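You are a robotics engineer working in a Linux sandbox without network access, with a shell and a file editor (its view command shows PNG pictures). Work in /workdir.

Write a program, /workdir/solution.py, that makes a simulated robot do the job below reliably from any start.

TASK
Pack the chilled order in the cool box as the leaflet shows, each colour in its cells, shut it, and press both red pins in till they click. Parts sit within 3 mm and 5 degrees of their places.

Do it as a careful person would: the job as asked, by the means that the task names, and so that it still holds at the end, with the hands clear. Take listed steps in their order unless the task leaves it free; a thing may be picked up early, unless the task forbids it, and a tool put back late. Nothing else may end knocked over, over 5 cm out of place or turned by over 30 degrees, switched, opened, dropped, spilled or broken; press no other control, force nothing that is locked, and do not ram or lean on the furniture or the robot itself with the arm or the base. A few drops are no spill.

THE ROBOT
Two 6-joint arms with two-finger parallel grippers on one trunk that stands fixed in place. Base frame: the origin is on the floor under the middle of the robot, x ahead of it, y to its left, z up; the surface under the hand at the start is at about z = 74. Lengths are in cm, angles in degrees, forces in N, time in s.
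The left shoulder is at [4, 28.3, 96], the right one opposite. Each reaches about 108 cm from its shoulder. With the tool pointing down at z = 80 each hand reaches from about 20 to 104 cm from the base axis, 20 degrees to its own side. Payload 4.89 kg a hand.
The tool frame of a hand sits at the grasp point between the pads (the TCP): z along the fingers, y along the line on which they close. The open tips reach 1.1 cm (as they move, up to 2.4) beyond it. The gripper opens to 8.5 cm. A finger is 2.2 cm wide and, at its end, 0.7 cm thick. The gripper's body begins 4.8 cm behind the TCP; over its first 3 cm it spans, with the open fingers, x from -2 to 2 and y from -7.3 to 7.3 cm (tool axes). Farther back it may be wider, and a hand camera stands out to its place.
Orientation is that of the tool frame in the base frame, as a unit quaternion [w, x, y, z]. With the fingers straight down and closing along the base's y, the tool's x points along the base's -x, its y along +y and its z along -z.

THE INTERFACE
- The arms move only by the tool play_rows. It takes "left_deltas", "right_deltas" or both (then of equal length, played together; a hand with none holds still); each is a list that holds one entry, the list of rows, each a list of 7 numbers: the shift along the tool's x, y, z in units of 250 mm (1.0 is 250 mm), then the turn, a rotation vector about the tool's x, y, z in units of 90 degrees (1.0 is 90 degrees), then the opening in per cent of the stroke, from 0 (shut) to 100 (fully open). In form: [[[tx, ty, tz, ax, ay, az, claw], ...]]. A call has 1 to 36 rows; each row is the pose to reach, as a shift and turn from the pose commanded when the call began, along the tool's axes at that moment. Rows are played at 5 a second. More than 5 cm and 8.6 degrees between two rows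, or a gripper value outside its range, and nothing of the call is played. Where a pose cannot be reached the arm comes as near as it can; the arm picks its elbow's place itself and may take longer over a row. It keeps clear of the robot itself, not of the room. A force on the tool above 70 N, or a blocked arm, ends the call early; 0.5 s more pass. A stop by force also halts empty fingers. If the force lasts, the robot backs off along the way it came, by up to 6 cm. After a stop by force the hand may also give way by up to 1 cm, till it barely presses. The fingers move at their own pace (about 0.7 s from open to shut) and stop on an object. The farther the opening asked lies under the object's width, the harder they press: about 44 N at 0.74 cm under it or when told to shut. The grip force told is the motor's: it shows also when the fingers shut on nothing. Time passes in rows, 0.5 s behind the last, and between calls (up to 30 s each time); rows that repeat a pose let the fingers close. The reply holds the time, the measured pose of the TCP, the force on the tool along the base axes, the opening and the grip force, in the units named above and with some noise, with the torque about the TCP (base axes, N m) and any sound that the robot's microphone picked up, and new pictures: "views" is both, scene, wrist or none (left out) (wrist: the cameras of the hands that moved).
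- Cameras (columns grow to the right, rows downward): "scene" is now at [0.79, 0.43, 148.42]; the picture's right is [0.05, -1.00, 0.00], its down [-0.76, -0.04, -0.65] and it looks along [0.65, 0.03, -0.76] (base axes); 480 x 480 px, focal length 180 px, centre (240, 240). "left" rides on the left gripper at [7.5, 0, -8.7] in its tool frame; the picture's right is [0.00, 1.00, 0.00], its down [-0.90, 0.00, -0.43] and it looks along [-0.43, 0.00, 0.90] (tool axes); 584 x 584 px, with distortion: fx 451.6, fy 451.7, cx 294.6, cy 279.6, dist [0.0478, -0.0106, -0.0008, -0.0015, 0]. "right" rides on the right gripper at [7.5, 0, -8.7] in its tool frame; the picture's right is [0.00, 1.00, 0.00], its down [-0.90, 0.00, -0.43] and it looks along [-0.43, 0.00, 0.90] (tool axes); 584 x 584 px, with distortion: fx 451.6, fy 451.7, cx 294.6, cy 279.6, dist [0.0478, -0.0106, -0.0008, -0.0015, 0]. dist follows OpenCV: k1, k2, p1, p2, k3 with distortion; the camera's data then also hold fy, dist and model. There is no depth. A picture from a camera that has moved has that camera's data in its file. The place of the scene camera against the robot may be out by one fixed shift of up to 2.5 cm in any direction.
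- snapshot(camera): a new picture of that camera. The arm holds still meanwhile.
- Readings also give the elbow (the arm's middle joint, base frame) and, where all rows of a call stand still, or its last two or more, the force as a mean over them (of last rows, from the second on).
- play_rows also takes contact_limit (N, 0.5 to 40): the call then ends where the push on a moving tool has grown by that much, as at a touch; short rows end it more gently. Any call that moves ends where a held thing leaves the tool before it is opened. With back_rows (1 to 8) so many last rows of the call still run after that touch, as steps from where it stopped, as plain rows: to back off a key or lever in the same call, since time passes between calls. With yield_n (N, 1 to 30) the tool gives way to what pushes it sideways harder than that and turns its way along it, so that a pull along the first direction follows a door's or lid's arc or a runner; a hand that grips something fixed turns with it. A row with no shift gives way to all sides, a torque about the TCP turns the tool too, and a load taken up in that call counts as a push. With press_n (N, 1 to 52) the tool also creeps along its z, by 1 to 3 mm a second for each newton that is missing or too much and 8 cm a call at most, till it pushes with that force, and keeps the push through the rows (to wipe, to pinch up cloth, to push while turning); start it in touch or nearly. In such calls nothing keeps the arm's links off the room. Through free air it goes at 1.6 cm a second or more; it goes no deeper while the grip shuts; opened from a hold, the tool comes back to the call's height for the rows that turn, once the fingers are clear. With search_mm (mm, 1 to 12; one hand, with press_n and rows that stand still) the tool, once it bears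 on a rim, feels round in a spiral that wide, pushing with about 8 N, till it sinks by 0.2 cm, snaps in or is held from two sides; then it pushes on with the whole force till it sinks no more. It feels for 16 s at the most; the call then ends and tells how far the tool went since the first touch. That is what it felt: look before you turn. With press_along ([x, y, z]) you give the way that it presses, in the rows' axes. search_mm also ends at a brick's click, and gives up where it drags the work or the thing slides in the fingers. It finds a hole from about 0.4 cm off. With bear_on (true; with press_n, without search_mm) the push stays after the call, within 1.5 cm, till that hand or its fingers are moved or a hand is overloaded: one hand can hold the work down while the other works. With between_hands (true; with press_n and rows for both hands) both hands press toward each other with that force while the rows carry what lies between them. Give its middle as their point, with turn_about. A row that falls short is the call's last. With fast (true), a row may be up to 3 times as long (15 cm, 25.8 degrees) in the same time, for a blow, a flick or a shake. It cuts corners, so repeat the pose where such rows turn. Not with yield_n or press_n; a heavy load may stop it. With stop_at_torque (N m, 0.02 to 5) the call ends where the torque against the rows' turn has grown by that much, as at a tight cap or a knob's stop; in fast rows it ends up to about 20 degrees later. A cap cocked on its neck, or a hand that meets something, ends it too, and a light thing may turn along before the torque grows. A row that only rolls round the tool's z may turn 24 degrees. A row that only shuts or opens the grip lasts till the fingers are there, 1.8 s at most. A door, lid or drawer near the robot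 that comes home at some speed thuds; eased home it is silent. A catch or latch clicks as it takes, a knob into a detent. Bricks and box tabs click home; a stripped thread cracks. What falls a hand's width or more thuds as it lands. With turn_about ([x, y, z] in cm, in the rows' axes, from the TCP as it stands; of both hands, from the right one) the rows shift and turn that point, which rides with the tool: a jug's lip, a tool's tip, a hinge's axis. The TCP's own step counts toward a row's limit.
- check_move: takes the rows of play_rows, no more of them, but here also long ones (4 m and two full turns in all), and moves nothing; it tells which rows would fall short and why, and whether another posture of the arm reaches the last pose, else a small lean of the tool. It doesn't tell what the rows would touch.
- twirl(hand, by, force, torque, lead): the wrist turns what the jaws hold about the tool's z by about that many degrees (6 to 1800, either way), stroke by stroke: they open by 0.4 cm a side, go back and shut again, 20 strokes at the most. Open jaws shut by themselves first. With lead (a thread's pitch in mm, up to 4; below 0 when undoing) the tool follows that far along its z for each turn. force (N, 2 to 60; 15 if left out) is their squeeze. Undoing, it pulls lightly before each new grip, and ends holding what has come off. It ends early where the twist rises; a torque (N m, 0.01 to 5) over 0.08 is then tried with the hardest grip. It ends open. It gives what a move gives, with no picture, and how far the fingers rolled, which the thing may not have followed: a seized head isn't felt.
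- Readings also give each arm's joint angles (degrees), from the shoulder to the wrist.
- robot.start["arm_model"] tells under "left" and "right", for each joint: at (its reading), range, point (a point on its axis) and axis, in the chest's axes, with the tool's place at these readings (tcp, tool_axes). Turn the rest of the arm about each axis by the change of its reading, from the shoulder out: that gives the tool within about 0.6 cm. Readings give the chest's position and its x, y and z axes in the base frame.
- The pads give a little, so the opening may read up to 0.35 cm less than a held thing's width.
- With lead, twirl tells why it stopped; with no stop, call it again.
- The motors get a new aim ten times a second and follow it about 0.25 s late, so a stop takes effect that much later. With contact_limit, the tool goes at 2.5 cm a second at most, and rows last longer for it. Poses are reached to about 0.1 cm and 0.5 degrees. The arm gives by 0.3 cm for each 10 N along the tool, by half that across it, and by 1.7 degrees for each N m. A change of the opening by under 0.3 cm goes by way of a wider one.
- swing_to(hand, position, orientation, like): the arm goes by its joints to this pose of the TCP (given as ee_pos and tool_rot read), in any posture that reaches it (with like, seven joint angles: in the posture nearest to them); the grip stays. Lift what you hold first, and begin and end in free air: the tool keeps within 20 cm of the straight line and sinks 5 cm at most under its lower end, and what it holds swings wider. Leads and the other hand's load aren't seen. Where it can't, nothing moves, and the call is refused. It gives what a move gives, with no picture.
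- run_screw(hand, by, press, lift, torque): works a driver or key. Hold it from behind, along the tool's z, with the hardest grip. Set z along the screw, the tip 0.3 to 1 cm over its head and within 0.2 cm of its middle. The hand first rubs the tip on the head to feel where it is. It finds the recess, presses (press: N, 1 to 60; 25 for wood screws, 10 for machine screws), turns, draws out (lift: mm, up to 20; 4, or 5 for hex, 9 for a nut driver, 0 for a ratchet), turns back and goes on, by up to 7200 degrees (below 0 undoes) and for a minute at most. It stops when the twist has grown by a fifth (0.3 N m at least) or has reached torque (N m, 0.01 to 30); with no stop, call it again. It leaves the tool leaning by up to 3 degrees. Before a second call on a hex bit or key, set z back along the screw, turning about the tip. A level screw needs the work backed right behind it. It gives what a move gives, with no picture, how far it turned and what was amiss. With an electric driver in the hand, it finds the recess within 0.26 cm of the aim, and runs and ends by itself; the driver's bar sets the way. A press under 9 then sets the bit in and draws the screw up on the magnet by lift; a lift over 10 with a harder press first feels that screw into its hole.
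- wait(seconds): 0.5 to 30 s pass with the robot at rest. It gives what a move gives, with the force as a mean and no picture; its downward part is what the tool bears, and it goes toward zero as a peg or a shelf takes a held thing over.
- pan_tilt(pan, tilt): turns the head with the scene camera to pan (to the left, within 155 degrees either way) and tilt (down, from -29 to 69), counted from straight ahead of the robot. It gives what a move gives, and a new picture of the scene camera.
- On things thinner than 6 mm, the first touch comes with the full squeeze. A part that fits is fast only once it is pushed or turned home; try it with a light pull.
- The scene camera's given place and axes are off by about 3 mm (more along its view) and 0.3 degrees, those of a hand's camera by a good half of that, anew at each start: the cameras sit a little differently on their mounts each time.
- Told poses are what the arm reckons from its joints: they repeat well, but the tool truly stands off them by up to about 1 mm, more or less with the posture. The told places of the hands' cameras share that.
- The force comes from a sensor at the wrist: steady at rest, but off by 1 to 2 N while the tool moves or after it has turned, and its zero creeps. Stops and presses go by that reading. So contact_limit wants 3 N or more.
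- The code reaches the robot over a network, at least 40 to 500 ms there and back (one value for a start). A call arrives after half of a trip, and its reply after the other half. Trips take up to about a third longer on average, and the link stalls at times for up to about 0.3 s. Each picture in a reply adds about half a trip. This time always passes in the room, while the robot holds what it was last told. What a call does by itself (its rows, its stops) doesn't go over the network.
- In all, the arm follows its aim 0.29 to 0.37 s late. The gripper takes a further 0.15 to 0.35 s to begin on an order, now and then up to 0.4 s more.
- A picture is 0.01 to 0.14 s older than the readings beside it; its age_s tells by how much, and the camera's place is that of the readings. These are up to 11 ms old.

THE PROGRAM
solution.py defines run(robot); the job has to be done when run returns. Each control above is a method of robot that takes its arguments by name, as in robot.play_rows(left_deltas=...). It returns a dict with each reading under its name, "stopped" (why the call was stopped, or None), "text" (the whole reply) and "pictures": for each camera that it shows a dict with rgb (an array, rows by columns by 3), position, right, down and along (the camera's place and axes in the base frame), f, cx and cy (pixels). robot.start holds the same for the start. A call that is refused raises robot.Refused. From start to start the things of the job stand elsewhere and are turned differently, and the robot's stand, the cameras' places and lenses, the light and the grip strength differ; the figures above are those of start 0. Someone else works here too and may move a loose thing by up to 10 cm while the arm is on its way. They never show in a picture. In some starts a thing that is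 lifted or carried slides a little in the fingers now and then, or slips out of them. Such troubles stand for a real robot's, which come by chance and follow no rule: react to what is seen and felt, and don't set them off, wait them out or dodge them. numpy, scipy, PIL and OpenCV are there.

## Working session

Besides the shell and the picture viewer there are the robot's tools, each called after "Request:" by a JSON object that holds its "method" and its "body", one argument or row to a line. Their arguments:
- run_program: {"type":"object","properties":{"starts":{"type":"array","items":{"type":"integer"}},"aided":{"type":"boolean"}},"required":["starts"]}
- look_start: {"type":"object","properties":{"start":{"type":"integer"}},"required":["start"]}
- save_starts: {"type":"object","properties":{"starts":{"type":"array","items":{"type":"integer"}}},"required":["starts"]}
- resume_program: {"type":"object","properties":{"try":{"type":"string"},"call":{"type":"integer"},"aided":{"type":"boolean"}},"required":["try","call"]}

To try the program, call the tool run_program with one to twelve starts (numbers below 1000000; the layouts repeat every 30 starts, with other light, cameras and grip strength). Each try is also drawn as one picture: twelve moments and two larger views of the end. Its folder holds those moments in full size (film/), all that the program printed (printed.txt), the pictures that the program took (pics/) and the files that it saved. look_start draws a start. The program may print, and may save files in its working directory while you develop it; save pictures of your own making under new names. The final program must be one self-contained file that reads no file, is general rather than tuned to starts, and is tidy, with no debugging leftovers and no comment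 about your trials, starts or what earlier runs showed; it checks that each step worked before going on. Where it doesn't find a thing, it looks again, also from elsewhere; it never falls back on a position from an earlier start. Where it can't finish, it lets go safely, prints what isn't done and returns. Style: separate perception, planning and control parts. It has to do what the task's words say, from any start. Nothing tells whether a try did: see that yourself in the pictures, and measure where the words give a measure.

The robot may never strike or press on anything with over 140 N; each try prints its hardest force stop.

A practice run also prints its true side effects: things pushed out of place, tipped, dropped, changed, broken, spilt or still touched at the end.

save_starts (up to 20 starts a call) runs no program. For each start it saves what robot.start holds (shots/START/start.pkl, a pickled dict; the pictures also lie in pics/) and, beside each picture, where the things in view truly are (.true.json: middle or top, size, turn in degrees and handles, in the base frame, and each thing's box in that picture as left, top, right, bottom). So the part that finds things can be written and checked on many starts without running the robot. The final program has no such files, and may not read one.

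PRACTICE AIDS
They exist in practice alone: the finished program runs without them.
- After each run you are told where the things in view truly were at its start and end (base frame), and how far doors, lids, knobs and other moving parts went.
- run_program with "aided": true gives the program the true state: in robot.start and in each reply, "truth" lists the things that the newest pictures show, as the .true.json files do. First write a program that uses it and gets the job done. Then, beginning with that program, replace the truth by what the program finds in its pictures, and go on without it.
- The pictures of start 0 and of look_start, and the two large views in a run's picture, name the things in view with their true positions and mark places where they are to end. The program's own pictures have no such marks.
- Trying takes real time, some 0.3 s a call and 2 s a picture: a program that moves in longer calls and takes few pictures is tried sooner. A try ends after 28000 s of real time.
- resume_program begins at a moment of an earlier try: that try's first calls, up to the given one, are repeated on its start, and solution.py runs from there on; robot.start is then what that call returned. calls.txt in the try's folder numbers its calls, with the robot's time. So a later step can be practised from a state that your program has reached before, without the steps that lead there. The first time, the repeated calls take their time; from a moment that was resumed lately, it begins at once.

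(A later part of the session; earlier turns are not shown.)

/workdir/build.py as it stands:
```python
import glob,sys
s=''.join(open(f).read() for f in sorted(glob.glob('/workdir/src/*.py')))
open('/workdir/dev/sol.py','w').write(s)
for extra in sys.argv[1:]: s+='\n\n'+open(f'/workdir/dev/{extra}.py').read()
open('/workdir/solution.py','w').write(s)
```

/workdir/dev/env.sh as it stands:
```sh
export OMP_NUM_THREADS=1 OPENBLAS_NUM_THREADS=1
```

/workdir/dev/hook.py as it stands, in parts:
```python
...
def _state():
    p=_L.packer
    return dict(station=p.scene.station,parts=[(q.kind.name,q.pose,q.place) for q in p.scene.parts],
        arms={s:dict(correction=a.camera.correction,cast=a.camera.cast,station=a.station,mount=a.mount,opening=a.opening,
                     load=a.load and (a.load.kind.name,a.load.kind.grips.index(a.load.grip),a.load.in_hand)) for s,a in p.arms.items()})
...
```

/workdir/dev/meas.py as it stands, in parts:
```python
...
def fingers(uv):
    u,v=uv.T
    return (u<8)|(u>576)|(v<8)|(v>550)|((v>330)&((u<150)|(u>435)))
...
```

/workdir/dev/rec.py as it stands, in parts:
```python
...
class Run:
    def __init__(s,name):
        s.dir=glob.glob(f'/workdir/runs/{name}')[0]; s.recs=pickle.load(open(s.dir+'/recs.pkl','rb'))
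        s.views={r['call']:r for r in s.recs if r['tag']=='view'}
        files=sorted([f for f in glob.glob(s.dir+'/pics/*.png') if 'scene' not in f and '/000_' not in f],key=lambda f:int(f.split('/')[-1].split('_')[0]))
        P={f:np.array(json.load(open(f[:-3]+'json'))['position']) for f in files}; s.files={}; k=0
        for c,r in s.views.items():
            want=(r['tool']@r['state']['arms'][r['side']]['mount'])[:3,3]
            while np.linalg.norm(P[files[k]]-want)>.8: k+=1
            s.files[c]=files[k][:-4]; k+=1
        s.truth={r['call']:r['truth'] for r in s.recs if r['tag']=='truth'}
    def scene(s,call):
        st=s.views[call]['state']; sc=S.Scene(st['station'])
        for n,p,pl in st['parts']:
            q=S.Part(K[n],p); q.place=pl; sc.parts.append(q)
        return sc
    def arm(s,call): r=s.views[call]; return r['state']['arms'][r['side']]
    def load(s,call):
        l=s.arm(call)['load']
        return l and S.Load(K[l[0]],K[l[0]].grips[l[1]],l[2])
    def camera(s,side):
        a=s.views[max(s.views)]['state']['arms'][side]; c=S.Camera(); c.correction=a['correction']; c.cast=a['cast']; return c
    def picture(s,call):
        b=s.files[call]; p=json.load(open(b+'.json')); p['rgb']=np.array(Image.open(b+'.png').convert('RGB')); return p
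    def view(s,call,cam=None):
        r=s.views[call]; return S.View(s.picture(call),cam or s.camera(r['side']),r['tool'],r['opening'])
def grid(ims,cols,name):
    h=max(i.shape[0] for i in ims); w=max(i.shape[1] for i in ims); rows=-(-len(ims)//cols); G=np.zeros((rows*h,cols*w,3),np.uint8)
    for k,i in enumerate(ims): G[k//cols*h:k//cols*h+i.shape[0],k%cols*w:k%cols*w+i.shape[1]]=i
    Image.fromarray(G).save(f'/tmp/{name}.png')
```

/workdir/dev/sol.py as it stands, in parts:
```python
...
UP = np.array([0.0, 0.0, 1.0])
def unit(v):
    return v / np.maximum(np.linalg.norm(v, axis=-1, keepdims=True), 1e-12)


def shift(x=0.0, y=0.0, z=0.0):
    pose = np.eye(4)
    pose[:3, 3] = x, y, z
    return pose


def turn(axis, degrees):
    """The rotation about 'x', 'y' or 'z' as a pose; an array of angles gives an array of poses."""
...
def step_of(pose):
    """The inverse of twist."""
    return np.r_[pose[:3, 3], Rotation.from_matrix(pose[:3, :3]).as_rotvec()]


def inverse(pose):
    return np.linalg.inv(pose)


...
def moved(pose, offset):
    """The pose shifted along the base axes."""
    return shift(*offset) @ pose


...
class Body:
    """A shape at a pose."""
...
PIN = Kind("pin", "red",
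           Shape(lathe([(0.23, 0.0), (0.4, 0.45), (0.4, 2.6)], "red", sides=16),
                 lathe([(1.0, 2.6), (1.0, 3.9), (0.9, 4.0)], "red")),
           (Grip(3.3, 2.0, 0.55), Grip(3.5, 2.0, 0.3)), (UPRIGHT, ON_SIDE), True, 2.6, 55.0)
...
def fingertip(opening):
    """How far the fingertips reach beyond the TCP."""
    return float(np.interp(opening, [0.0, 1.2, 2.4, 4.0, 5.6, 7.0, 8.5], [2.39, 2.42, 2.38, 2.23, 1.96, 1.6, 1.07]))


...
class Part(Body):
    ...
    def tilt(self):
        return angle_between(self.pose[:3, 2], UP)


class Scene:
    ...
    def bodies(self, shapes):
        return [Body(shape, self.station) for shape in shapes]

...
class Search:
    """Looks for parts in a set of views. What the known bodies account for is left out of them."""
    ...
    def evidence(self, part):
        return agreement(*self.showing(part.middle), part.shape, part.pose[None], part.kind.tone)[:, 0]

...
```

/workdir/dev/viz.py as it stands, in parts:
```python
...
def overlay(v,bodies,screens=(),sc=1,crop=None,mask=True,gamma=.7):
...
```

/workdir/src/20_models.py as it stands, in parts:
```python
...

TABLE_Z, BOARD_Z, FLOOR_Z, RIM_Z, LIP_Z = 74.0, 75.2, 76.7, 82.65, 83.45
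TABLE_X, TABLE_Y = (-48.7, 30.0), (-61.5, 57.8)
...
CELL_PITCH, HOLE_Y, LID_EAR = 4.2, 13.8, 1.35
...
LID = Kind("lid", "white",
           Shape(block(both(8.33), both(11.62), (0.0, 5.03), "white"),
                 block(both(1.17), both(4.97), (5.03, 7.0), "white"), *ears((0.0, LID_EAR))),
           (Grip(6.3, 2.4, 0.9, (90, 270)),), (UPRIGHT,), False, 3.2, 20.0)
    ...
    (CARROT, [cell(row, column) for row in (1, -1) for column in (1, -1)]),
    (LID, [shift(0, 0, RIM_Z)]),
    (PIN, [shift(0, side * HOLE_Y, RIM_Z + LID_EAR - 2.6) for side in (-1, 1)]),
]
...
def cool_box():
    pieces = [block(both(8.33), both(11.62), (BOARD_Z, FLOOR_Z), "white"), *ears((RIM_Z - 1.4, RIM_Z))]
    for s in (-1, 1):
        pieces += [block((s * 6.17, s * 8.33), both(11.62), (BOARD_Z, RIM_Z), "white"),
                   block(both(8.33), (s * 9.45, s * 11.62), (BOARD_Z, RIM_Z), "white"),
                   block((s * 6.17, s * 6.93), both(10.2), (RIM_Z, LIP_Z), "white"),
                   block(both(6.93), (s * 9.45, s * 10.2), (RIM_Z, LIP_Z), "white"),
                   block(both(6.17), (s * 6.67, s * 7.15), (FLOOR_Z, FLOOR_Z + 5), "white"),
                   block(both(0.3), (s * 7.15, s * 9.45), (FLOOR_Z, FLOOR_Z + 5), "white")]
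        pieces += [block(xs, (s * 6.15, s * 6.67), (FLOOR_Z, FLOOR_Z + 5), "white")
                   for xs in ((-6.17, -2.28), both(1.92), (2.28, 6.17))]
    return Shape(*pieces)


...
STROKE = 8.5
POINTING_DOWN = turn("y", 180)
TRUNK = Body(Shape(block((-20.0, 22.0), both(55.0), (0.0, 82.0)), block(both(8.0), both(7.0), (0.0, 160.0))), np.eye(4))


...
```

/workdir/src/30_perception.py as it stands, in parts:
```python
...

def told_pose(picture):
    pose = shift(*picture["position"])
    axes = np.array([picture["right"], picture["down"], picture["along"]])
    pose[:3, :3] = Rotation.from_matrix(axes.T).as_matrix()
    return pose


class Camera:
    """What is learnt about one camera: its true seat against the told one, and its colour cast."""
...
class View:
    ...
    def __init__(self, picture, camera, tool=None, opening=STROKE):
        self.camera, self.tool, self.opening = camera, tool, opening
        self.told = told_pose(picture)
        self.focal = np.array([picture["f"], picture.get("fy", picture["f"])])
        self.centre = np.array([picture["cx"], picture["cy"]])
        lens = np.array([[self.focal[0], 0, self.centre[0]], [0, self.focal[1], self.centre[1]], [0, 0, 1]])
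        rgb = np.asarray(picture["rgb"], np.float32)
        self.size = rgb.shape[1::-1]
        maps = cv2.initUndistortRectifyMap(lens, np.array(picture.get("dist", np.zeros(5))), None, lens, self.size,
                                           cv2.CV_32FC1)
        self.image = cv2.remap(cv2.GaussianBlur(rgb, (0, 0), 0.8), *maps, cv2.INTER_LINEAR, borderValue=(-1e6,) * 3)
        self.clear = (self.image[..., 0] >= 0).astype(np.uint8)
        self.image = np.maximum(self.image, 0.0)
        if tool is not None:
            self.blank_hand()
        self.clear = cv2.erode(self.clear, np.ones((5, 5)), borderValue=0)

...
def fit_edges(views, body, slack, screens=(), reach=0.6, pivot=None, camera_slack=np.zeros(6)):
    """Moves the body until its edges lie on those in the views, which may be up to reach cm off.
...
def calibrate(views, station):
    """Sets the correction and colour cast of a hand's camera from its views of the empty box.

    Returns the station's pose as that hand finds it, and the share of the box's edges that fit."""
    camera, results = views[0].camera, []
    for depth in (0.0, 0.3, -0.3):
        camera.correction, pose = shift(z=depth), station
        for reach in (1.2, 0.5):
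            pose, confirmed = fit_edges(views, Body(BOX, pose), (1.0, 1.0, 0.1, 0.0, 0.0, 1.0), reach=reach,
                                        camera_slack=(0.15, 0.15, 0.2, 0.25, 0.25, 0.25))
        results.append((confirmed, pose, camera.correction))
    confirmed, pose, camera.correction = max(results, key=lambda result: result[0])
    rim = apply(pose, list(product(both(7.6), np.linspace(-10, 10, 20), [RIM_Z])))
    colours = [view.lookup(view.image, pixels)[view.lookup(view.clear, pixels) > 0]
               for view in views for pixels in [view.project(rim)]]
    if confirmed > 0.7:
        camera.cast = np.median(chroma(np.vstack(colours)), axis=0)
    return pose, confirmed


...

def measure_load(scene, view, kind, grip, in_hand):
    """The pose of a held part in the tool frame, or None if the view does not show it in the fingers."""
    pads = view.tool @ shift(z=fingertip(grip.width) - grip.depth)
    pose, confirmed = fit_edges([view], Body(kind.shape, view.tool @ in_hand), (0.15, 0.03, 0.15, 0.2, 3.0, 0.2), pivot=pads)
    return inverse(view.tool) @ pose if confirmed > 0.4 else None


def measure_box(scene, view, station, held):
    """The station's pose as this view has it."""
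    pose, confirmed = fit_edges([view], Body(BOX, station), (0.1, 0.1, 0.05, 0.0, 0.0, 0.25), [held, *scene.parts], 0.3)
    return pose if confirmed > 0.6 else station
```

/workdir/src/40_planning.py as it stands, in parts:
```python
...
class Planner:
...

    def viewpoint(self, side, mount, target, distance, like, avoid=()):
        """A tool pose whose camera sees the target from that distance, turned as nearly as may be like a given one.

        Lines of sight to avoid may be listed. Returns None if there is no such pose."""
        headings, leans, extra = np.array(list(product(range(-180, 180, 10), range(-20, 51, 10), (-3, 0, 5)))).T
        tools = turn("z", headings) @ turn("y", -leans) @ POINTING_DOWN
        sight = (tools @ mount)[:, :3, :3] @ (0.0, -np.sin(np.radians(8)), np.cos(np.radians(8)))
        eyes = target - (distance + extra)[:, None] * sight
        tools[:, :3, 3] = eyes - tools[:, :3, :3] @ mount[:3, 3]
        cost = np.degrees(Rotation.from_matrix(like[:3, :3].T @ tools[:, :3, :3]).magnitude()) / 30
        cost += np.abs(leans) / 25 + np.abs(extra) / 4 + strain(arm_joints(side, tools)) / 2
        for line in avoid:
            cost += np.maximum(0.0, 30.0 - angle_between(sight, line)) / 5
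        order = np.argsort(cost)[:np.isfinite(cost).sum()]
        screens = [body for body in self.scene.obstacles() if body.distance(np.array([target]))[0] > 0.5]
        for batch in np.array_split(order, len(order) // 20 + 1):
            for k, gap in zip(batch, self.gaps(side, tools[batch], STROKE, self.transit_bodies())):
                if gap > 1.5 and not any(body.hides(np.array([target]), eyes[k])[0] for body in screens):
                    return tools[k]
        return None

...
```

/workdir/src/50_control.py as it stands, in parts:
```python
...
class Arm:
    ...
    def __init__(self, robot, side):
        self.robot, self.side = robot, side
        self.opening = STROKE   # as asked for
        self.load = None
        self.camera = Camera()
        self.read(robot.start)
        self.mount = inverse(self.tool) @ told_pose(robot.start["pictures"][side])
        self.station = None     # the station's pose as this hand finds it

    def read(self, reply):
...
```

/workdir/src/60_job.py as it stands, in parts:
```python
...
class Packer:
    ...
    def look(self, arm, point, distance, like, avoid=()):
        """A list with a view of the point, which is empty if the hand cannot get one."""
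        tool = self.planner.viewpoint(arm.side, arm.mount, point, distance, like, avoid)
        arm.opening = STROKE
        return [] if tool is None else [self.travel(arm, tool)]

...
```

```bash
cd /workdir && . dev/env.sh && python3 - <<'E'
import re
def sub(p,*pairs):
    s=open(p).read()
    for a,b in pairs:
        assert a in s,(p,a); s=s.replace(a,b)
    open(p,'w').write(s)
sub('src/20_models.py',('POINTING_DOWN = turn("y", 180)\n','POINTING_DOWN = turn("y", 180)\nCAMERA_MOUNT = shift(7.5, 0.0, -8.7) @ turn("y", -25.4) @ turn("z", 90)\n'),
 ('TABLE_Z, BOARD_Z, FLOOR_Z, RIM_Z, LIP_Z = 74.0, 75.2, 76.7, 82.65, 83.45','TABLE_Z, BOARD_Z, FLOOR_Z, LID_Z = 74.0, 75.2, 76.8, 82.8\nWALL_Z, RIM_Z, LIP_Z = 81.7, 82.65, 83.45       # of the box\'s rounded edges, as they look'),
 ('(FLOOR_Z, FLOOR_Z + 5)','(FLOOR_Z, WALL_Z)'),
 ('(LID, [shift(0, 0, RIM_Z)])','(LID, [shift(0, 0, LID_Z)])'),('RIM_Z + LID_EAR - 2.6','LID_Z + LID_EAR - 2.6'))
sub('src/30_perception.py',('''def told_pose(picture):
    pose = shift(*picture["position"])
''','''def told_pose(picture, tool=None):
    """The camera's pose. A hand's camera is placed by the tool's pose, so that it agrees with the fingers."""
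    pose = shift(*picture["position"]) if tool is None else tool @ CAMERA_MOUNT
'''),('self.told = told_pose(picture)','self.told = told_pose(picture, tool)'),
 ('(1.0, 1.0, 0.1, 0.0, 0.0, 1.0)','(1.0, 1.0, 0.03, 0.0, 0.0, 0.5)'))
sub('src/40_planning.py',('def viewpoint(self, side, mount, target','def viewpoint(self, side, target'),('(tools @ mount)','(tools @ CAMERA_MOUNT)'),('@ mount[:3, 3]','@ CAMERA_MOUNT[:3, 3]'))
sub('src/50_control.py',('        self.mount = inverse(self.tool) @ told_pose(robot.start["pictures"][side])\n',''))
sub('src/60_job.py',('arm.side, arm.mount, point','arm.side, point'))
sub('dev/hook.py',('mount=a.mount,',''))
sub('dev/rec.py',("r['state']['arms'][r['side']]['mount']","S.CAMERA_MOUNT"),
("""    def camera(s,side):
""","""    def camera(s,side):
        if '008_' in s.dir:
            if side not in s.cams:
                s.cams[side]=c=S.Camera(); S.calibrate([s.view(k,c) for k,r in s.views.items() if r['side']==side and 'calibrate' in r['by']],s.views[max(s.views)]['state']['station'])
            return s.cams[side]
"""),("s.files={};","s.files={}; s.cams={};"))
E
python3 build.py hook; cd dev;  python3 - <<'E'
from rec import *
ims=[]
for n,c in (('008_start1',283),('008_start4',243),('008_start4',258),('008_start4',232),('008_start0',181),('008_start2',51)):
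    R=Run(n); v=R.view(c); l=R.load(c)
    ims.append(overlay(v,[S.Body(l.kind.shape,v.tool@l.in_hand)],sc=.85))
grid(ims,3,'a')
E
```

```text
(no output)
```

View /tmp/a.png

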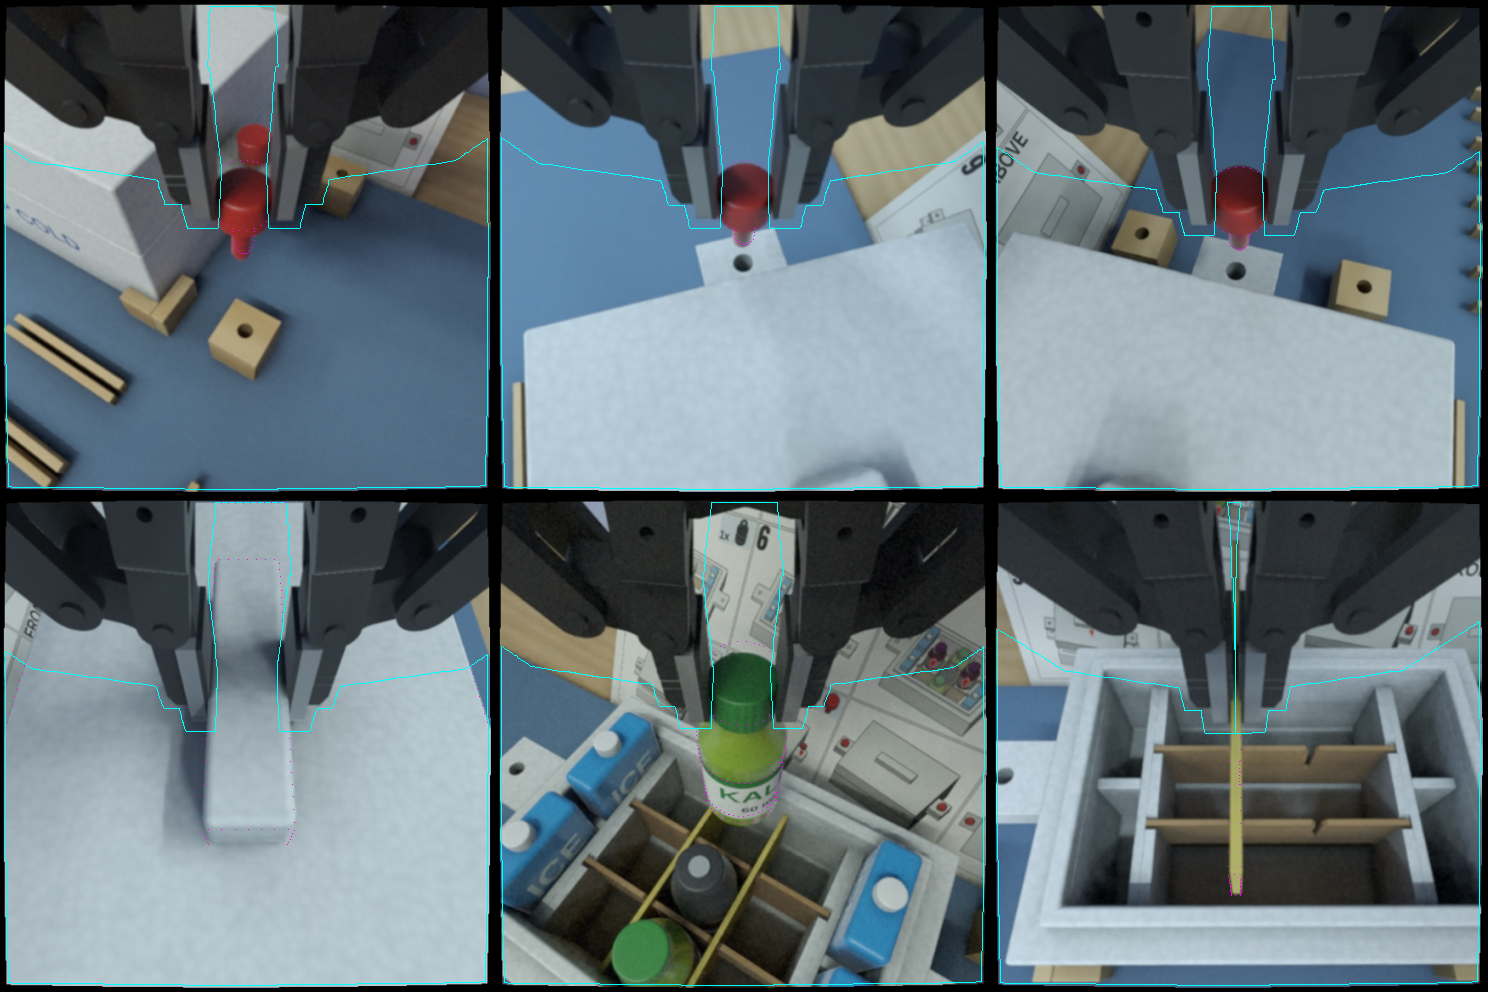

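```bash
cd /workdir && . dev/env.sh && cat > dev/sub.py <<'E'
def sub(p,*pairs):
    p='/workdir/'+p; s=open(p).read()
    for a,b in pairs:
        assert s.count(a)>=1,(p,a); s=s.replace(a,b)
    open(p,'w').write(s)
def cut(p,start,end,new):
    p='/workdir/'+p; s=open(p).read(); i=s.index(start); j=s.index(end,i) if end else len(s)
    open(p,'w').write(s[:i]+new+s[j:])
E
cd dev && python3 - <<'E'
from sub import *
cut('src/30_perception.py','def measure_load','def measure_box','''def measure_load(view, kind, grip, in_hand, turned):
    """The pose of a held part in the tool frame, or None if the view does not show it in the fingers.

    It may have slid down, and also sideways if the hand has turned it over by so many degrees."""
    pads = view.tool @ shift(z=fingertip(grip.width) - grip.depth)
    across = unit(np.cross(view.tool[:3, 1], UP))
    pads[:3, :3] = np.transpose([across, np.cross(UP, across), UP])
    slack = (0.08 + 0.3 * np.sin(np.radians(min(turned, 90.0))), 0.03, 0.3, 2.0 if kind is PIN else 0.3, 2.0 + turned / 30, 0.3)
    slides = np.array([0.0, 0.4, 0.8, 1.2])
    fits = [fit_edges([view], Body(kind.shape, moved(view.tool @ in_hand, -slide * UP)), slack, reach=0.4, pivot=pads)
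            for slide in slides]
    pose, confirmed = fits[np.argmax([confirmed for _, confirmed in fits] - slides / 10)]
    return inverse(view.tool) @ pose if confirmed > 0.4 else None


''')
E
cd .. && python3 build.py hook && cat > dev/t_load.py <<'E'
from rec import *; import re
fe=S.fit_edges; Q=[]
def spy(*a,**k):
    r=fe(*a,**k); Q.append(r[1]); return r
S.fit_edges=spy
for n in sys.argv[1:]:
    R=Run(n); L=open(R.dir+'/log.txt').read().split('\n'); out=[]
    for c,r in R.views.items():
        l=R.load(c)
        if not l: continue
        v=R.view(c); Q.clear()
        pk=[x for x in L if ' pick ' in x and 'TROUBLE' not in x and int(x[1:].split()[0])<c][-1]
        m=re.search(r'tilt(\d+).*-> (\S+)',pk); turned=float(m[1])
        ih=S.measure_load(v,l.kind,l.grip,l.in_hand,turned)
        t=[x for x in L if x.startswith(f'[{c+2} ') and 'TOUCH' in x]
        if ih is None: print(n,c,l.kind.name,'NONE',np.array(Q)); continue
        A,B=v.tool@l.in_hand,v.tool@ih; d=S.step_of(S.inverse(A)@B); foot=v.tool[:3,:3].T@(B[:3,3]-A[:3,3])
        e=''
        if t and m[2]!='None':
            z=float(re.search(r'\} \[(.*?)\]',t[0])[1].split()[2]); e='%.2f'%(z+B[2,3]-v.tool[2,3]-(76.8 if l.kind not in(S.LID,S.PIN) else 82.8))
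        out.append('%s q%.2f f(%.2f %.2f %.2f) a%.1f e%s'%(l.kind.name[:3],max(Q),*foot,np.degrees(np.linalg.norm(d[3:])),e))
    print(n); [print('  ',' | '.join(out[k:k+4])) for k in range(0,len(out),4)]
E
cd dev; python3 t_load.py 008_start0 008_start1 008_start2 008_start4
```

```text
008_start0
   bro q0.89 f(0.08 -0.01 -0.04) a0.7 e4.41 | bro q1.00 f(-0.06 0.01 0.01) a0.2 e-0.15 | yel q0.87 f(-0.05 0.00 0.05) a0.3 e-0.14 | yel q0.98 f(0.01 0.02 0.05) a0.4 e-0.18
   ice q0.76 f(0.06 -0.05 0.02) a0.5 e-0.07 | ice q0.83 f(0.02 -0.06 0.06) a0.3 e-0.11 | ice q0.85 f(0.09 -0.02 0.11) a0.5 e | ice q0.87 f(0.01 -0.08 0.04) a0.4 e-0.06
   ice q0.95 f(-0.03 -0.04 0.14) a0.1 e | ice q0.95 f(-0.02 -0.05 0.10) a0.2 e | ice q0.87 f(0.03 -0.02 0.06) a0.4 e-0.12 | tem q0.85 f(0.04 -0.03 0.19) a2.0 e
   tem q0.94 f(0.05 -0.00 -0.04) a0.9 e-0.02 | kal q0.91 f(-0.08 -0.08 -0.12) a0.5 e0.12 | kal q0.94 f(-0.01 -0.04 0.45) a0.5 e0.00 | kal q0.93 f(0.04 -0.06 0.34) a0.1 e-2.47
008_start1
   bro q0.69 f(-0.05 -0.02 0.02) a0.1 e4.80 | bro q0.87 f(-0.04 -0.01 0.00) a0.1 e0.00 | yel q1.00 f(0.07 -0.01 0.05) a0.2 e-0.03 | yel q1.00 f(0.06 -0.01 0.02) a0.2 e-0.02
   ice q0.89 f(0.03 -0.02 0.09) a0.4 e0.01 | ice q0.80 f(0.05 -0.05 0.13) a0.4 e0.02 | ice q0.71 f(0.06 -0.09 0.14) a0.5 e-0.03 | ice q0.91 f(-0.16 -0.04 0.12) a0.4 e
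   ice q0.95 f(0.06 0.01 0.12) a0.9 e | ice q0.91 f(0.17 -0.00 0.03) a0.5 e0.00 | tem q0.97 f(-0.08 -0.03 -0.01) a0.2 e | tem q0.79 f(0.16 -0.07 0.13) a0.9 e-0.01
   kal q0.83 f(0.08 -0.07 -0.01) a0.3 e0.04 | kal q0.82 f(0.13 -0.04 0.14) a0.3 e0.01 | bee q0.82 f(0.19 -0.05 0.07) a0.7 e0.01 | bee q0.88 f(0.09 -0.13 0.08) a0.6 e0.02
   car q0.86 f(0.13 -0.02 0.14) a0.1 e0.05 | car q0.90 f(0.14 -0.08 0.07) a0.5 e0.01 | car q0.85 f(-0.03 -0.10 -0.05) a0.4 e0.06 | car q0.62 f(0.21 -0.13 0.06) a0.5 e
   car q0.84 f(0.08 -0.11 0.07) a0.6 e0.03 | lid q0.69 f(0.03 -0.06 -0.00) a0.6 e0.07 | pin q0.87 f(0.03 -0.15 0.11) a2.2 e0.04 | pin q0.93 f(0.13 0.16 0.29) a2.5 e
   pin q0.90 f(0.09 0.13 0.24) a2.0 e
008_start2
   bro q0.79 f(0.10 -0.01 0.27) a0.2 e-0.32 | bro q0.91 f(0.03 -0.01 -0.03) a0.1 e0.01 | yel q0.98 f(-0.03 -0.03 -0.11) a0.1 e0.33 | yel q0.93 f(-0.02 -0.06 0.38) a0.4 e-0.50
008_start4
   bro q0.83 f(-0.09 -0.01 0.10) a1.0 e4.52 | bro q0.89 f(-0.12 -0.02 0.14) a1.1 e-0.05 | yel q0.91 f(0.12 0.01 0.00) a0.4 e0.04 | yel q0.91 f(0.04 0.00 0.12) a0.2 e0.05
   ice q0.82 f(0.01 0.02 0.04) a0.2 e-0.03 | ice q0.82 f(0.08 0.03 0.13) a0.4 e0.03 | ice q0.81 f(-0.08 0.00 0.02) a0.2 e0.03 | ice q0.90 f(-0.04 0.01 0.12) a0.2 e
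   ice q0.80 f(-0.06 -0.01 -0.03) a0.2 e0.04 | tem q0.83 f(0.08 0.01 0.01) a0.4 e0.10 | kal q0.73 f(-0.00 0.08 -0.05) a0.5 e0.09 | kal q0.80 f(0.03 0.11 0.03) a0.7 e0.04
   bee q0.87 f(0.04 0.08 -0.08) a0.4 e0.06 | bee q0.95 f(-0.04 -0.01 0.10) a0.6 e | bee q0.79 f(-0.03 -0.10 0.03) a0.6 e0.00 | car q0.86 f(0.01 0.04 0.03) a0.2 e0.06
   car q0.87 f(0.01 0.07 -0.03) a0.4 e0.06 | car q0.75 f(0.07 0.10 0.08) a0.5 e0.09 | car q0.83 f(0.06 0.05 -0.03) a0.4 e0.05 | lid q0.75 f(0.03 -0.02 -0.01) a0.6 e0.06
   pin q0.96 f(0.00 0.11 0.17) a1.7 e-0.41 | pin q1.00 f(-0.00 -0.00 -0.03) a0.4 e-0.28
```

```bash
cd /workdir/dev && . ./env.sh && cat > t_seat.py <<'E'
from rec import *
ims=[]
for n in sys.argv[1:]:
    R=Run(n); out=[]
    for c,r in R.views.items():
        if r['by'][-2:]!=['place','view'] or R.load(c): continue
        sc=R.scene(c); p=sc.parts[-1]
        if p.place is None: continue
        for q in sc.parts:
            if q.packed: q.pose=sc.station@dict(S.LEAFLET)[q.kind][q.place]
        v=R.view(c); scr=[b for b in sc.bodies(S.ON_TABLE)+sc.parts if b is not p]
        pose,q=S.fit_edges([v],p,(.3,.3,.3,3,3,3),scr,.5); P=S.shift(*p.middle); d=S.step_of(S.inverse(P)@pose@S.inverse(p.pose)@P)
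        ev=S.Search(sc,[v],scr).evidence(p)
        out.append('%s q%.2f (%.2f %.2f %.2f) a%.1f sh%.2f'%(p.kind.name[:3],q,*d[:3],np.degrees(np.linalg.norm(d[3:])),ev[1]))
        if len(out) in (2,4,6,13,16,18,19) and n==sys.argv[-1]: ims.append(overlay(v,[p],scr,sc=.8))
    print(n); [print('  ',' | '.join(out[k:k+4])) for k in range(0,len(out),4)]
grid(ims[:6],3,'a')
E
python3 t_seat.py 008_start0 008_start1 008_start4
```

```text
008_start0
   bro q0.98 (0.08 -0.01 -0.01) a0.7 sh0.23 | bro q0.98 (-0.02 0.11 0.03) a1.1 sh0.27 | yel q1.00 (-0.02 0.02 0.00) a1.0 sh0.11 | yel q0.99 (-0.02 0.05 0.05) a0.5 sh0.11
   ice q0.94 (-0.04 -0.07 0.01) a0.5 sh0.31 | ice q0.93 (0.11 0.02 0.01) a0.3 sh0.32 | ice q0.94 (0.10 -0.06 0.20) a0.8 sh0.19 | ice q0.95 (0.02 0.01 0.21) a0.6 sh0.20
   tem q0.84 (-0.05 -0.05 0.24) a0.9 sh0.00 | kal q0.81 (0.14 0.11 0.17) a1.7 sh0.45
008_start1
   bro q0.98 (-0.01 -0.05 -0.01) a0.6 sh0.24 | bro q0.99 (-0.12 -0.03 -0.03) a1.2 sh0.17 | yel q1.00 (-0.10 0.11 -0.01) a0.8 sh0.09 | yel q1.00 (-0.07 0.03 0.01) a0.5 sh0.09
   ice q0.97 (-0.03 0.04 0.06) a1.0 sh0.27 | ice q0.97 (-0.13 0.02 -0.02) a0.7 sh0.28 | ice q0.90 (-0.02 -0.06 0.02) a0.1 sh0.28 | ice q0.97 (-0.11 0.09 0.07) a1.3 sh0.19
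   tem q0.84 (-0.06 -0.01 0.16) a0.8 sh0.00 | kal q0.85 (0.03 0.11 0.14) a0.9 sh0.46 | kal q0.86 (-0.04 0.00 0.10) a0.7 sh0.51 | bee q0.78 (-0.06 0.06 0.20) a0.8 sh0.47
   bee q0.74 (-0.07 0.01 0.08) a0.9 sh0.46 | car q0.79 (0.02 0.06 0.21) a1.1 sh0.40 | car q0.83 (0.08 0.11 0.10) a2.4 sh0.45 | car q0.78 (0.07 0.19 0.11) a2.3 sh0.45
   car q0.89 (-0.12 0.09 0.03) a1.2 sh0.42 | lid q0.93 (-0.13 0.08 -0.03) a0.4 sh0.14 | pin q0.89 (-0.04 -0.01 -0.02) a1.5 sh0.74
008_start4
   bro q0.96 (0.02 -0.07 0.10) a0.8 sh0.24 | bro q0.96 (0.09 -0.01 0.02) a0.8 sh0.18 | yel q1.00 (-0.06 -0.03 0.00) a0.5 sh0.09 | yel q0.99 (0.00 0.01 0.02) a0.7 sh0.09
   ice q0.82 (0.08 0.08 -0.09) a0.4 sh0.31 | ice q0.95 (0.12 0.06 0.09) a0.9 sh0.20 | ice q0.89 (0.03 0.06 -0.01) a0.3 sh0.31 | ice q0.93 (-0.04 0.07 0.03) a1.4 sh0.20
   tem q0.80 (0.04 0.11 0.17) a0.5 sh0.00 | kal q0.80 (0.10 0.10 0.07) a1.3 sh0.47 | kal q0.74 (0.20 0.13 0.04) a1.4 sh0.53 | bee q0.73 (-0.04 0.12 0.16) a0.5 sh0.47
   bee q0.84 (-0.04 -0.03 0.23) a1.3 sh0.47 | car q0.87 (0.08 0.05 0.06) a1.4 sh0.44 | car q0.81 (0.16 0.09 0.02) a1.1 sh0.47 | car q0.78 (0.09 0.00 0.02) a1.5 sh0.40
   car q0.78 (0.20 0.15 0.09) a1.3 sh0.39 | lid q0.95 (-0.06 -0.01 -0.01) a0.3 sh0.12 | pin q0.93 (0.20 0.08 0.01) a0.6 sh0.51 | pin q0.96 (0.04 -0.06 0.01) a1.3 sh0.58
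```

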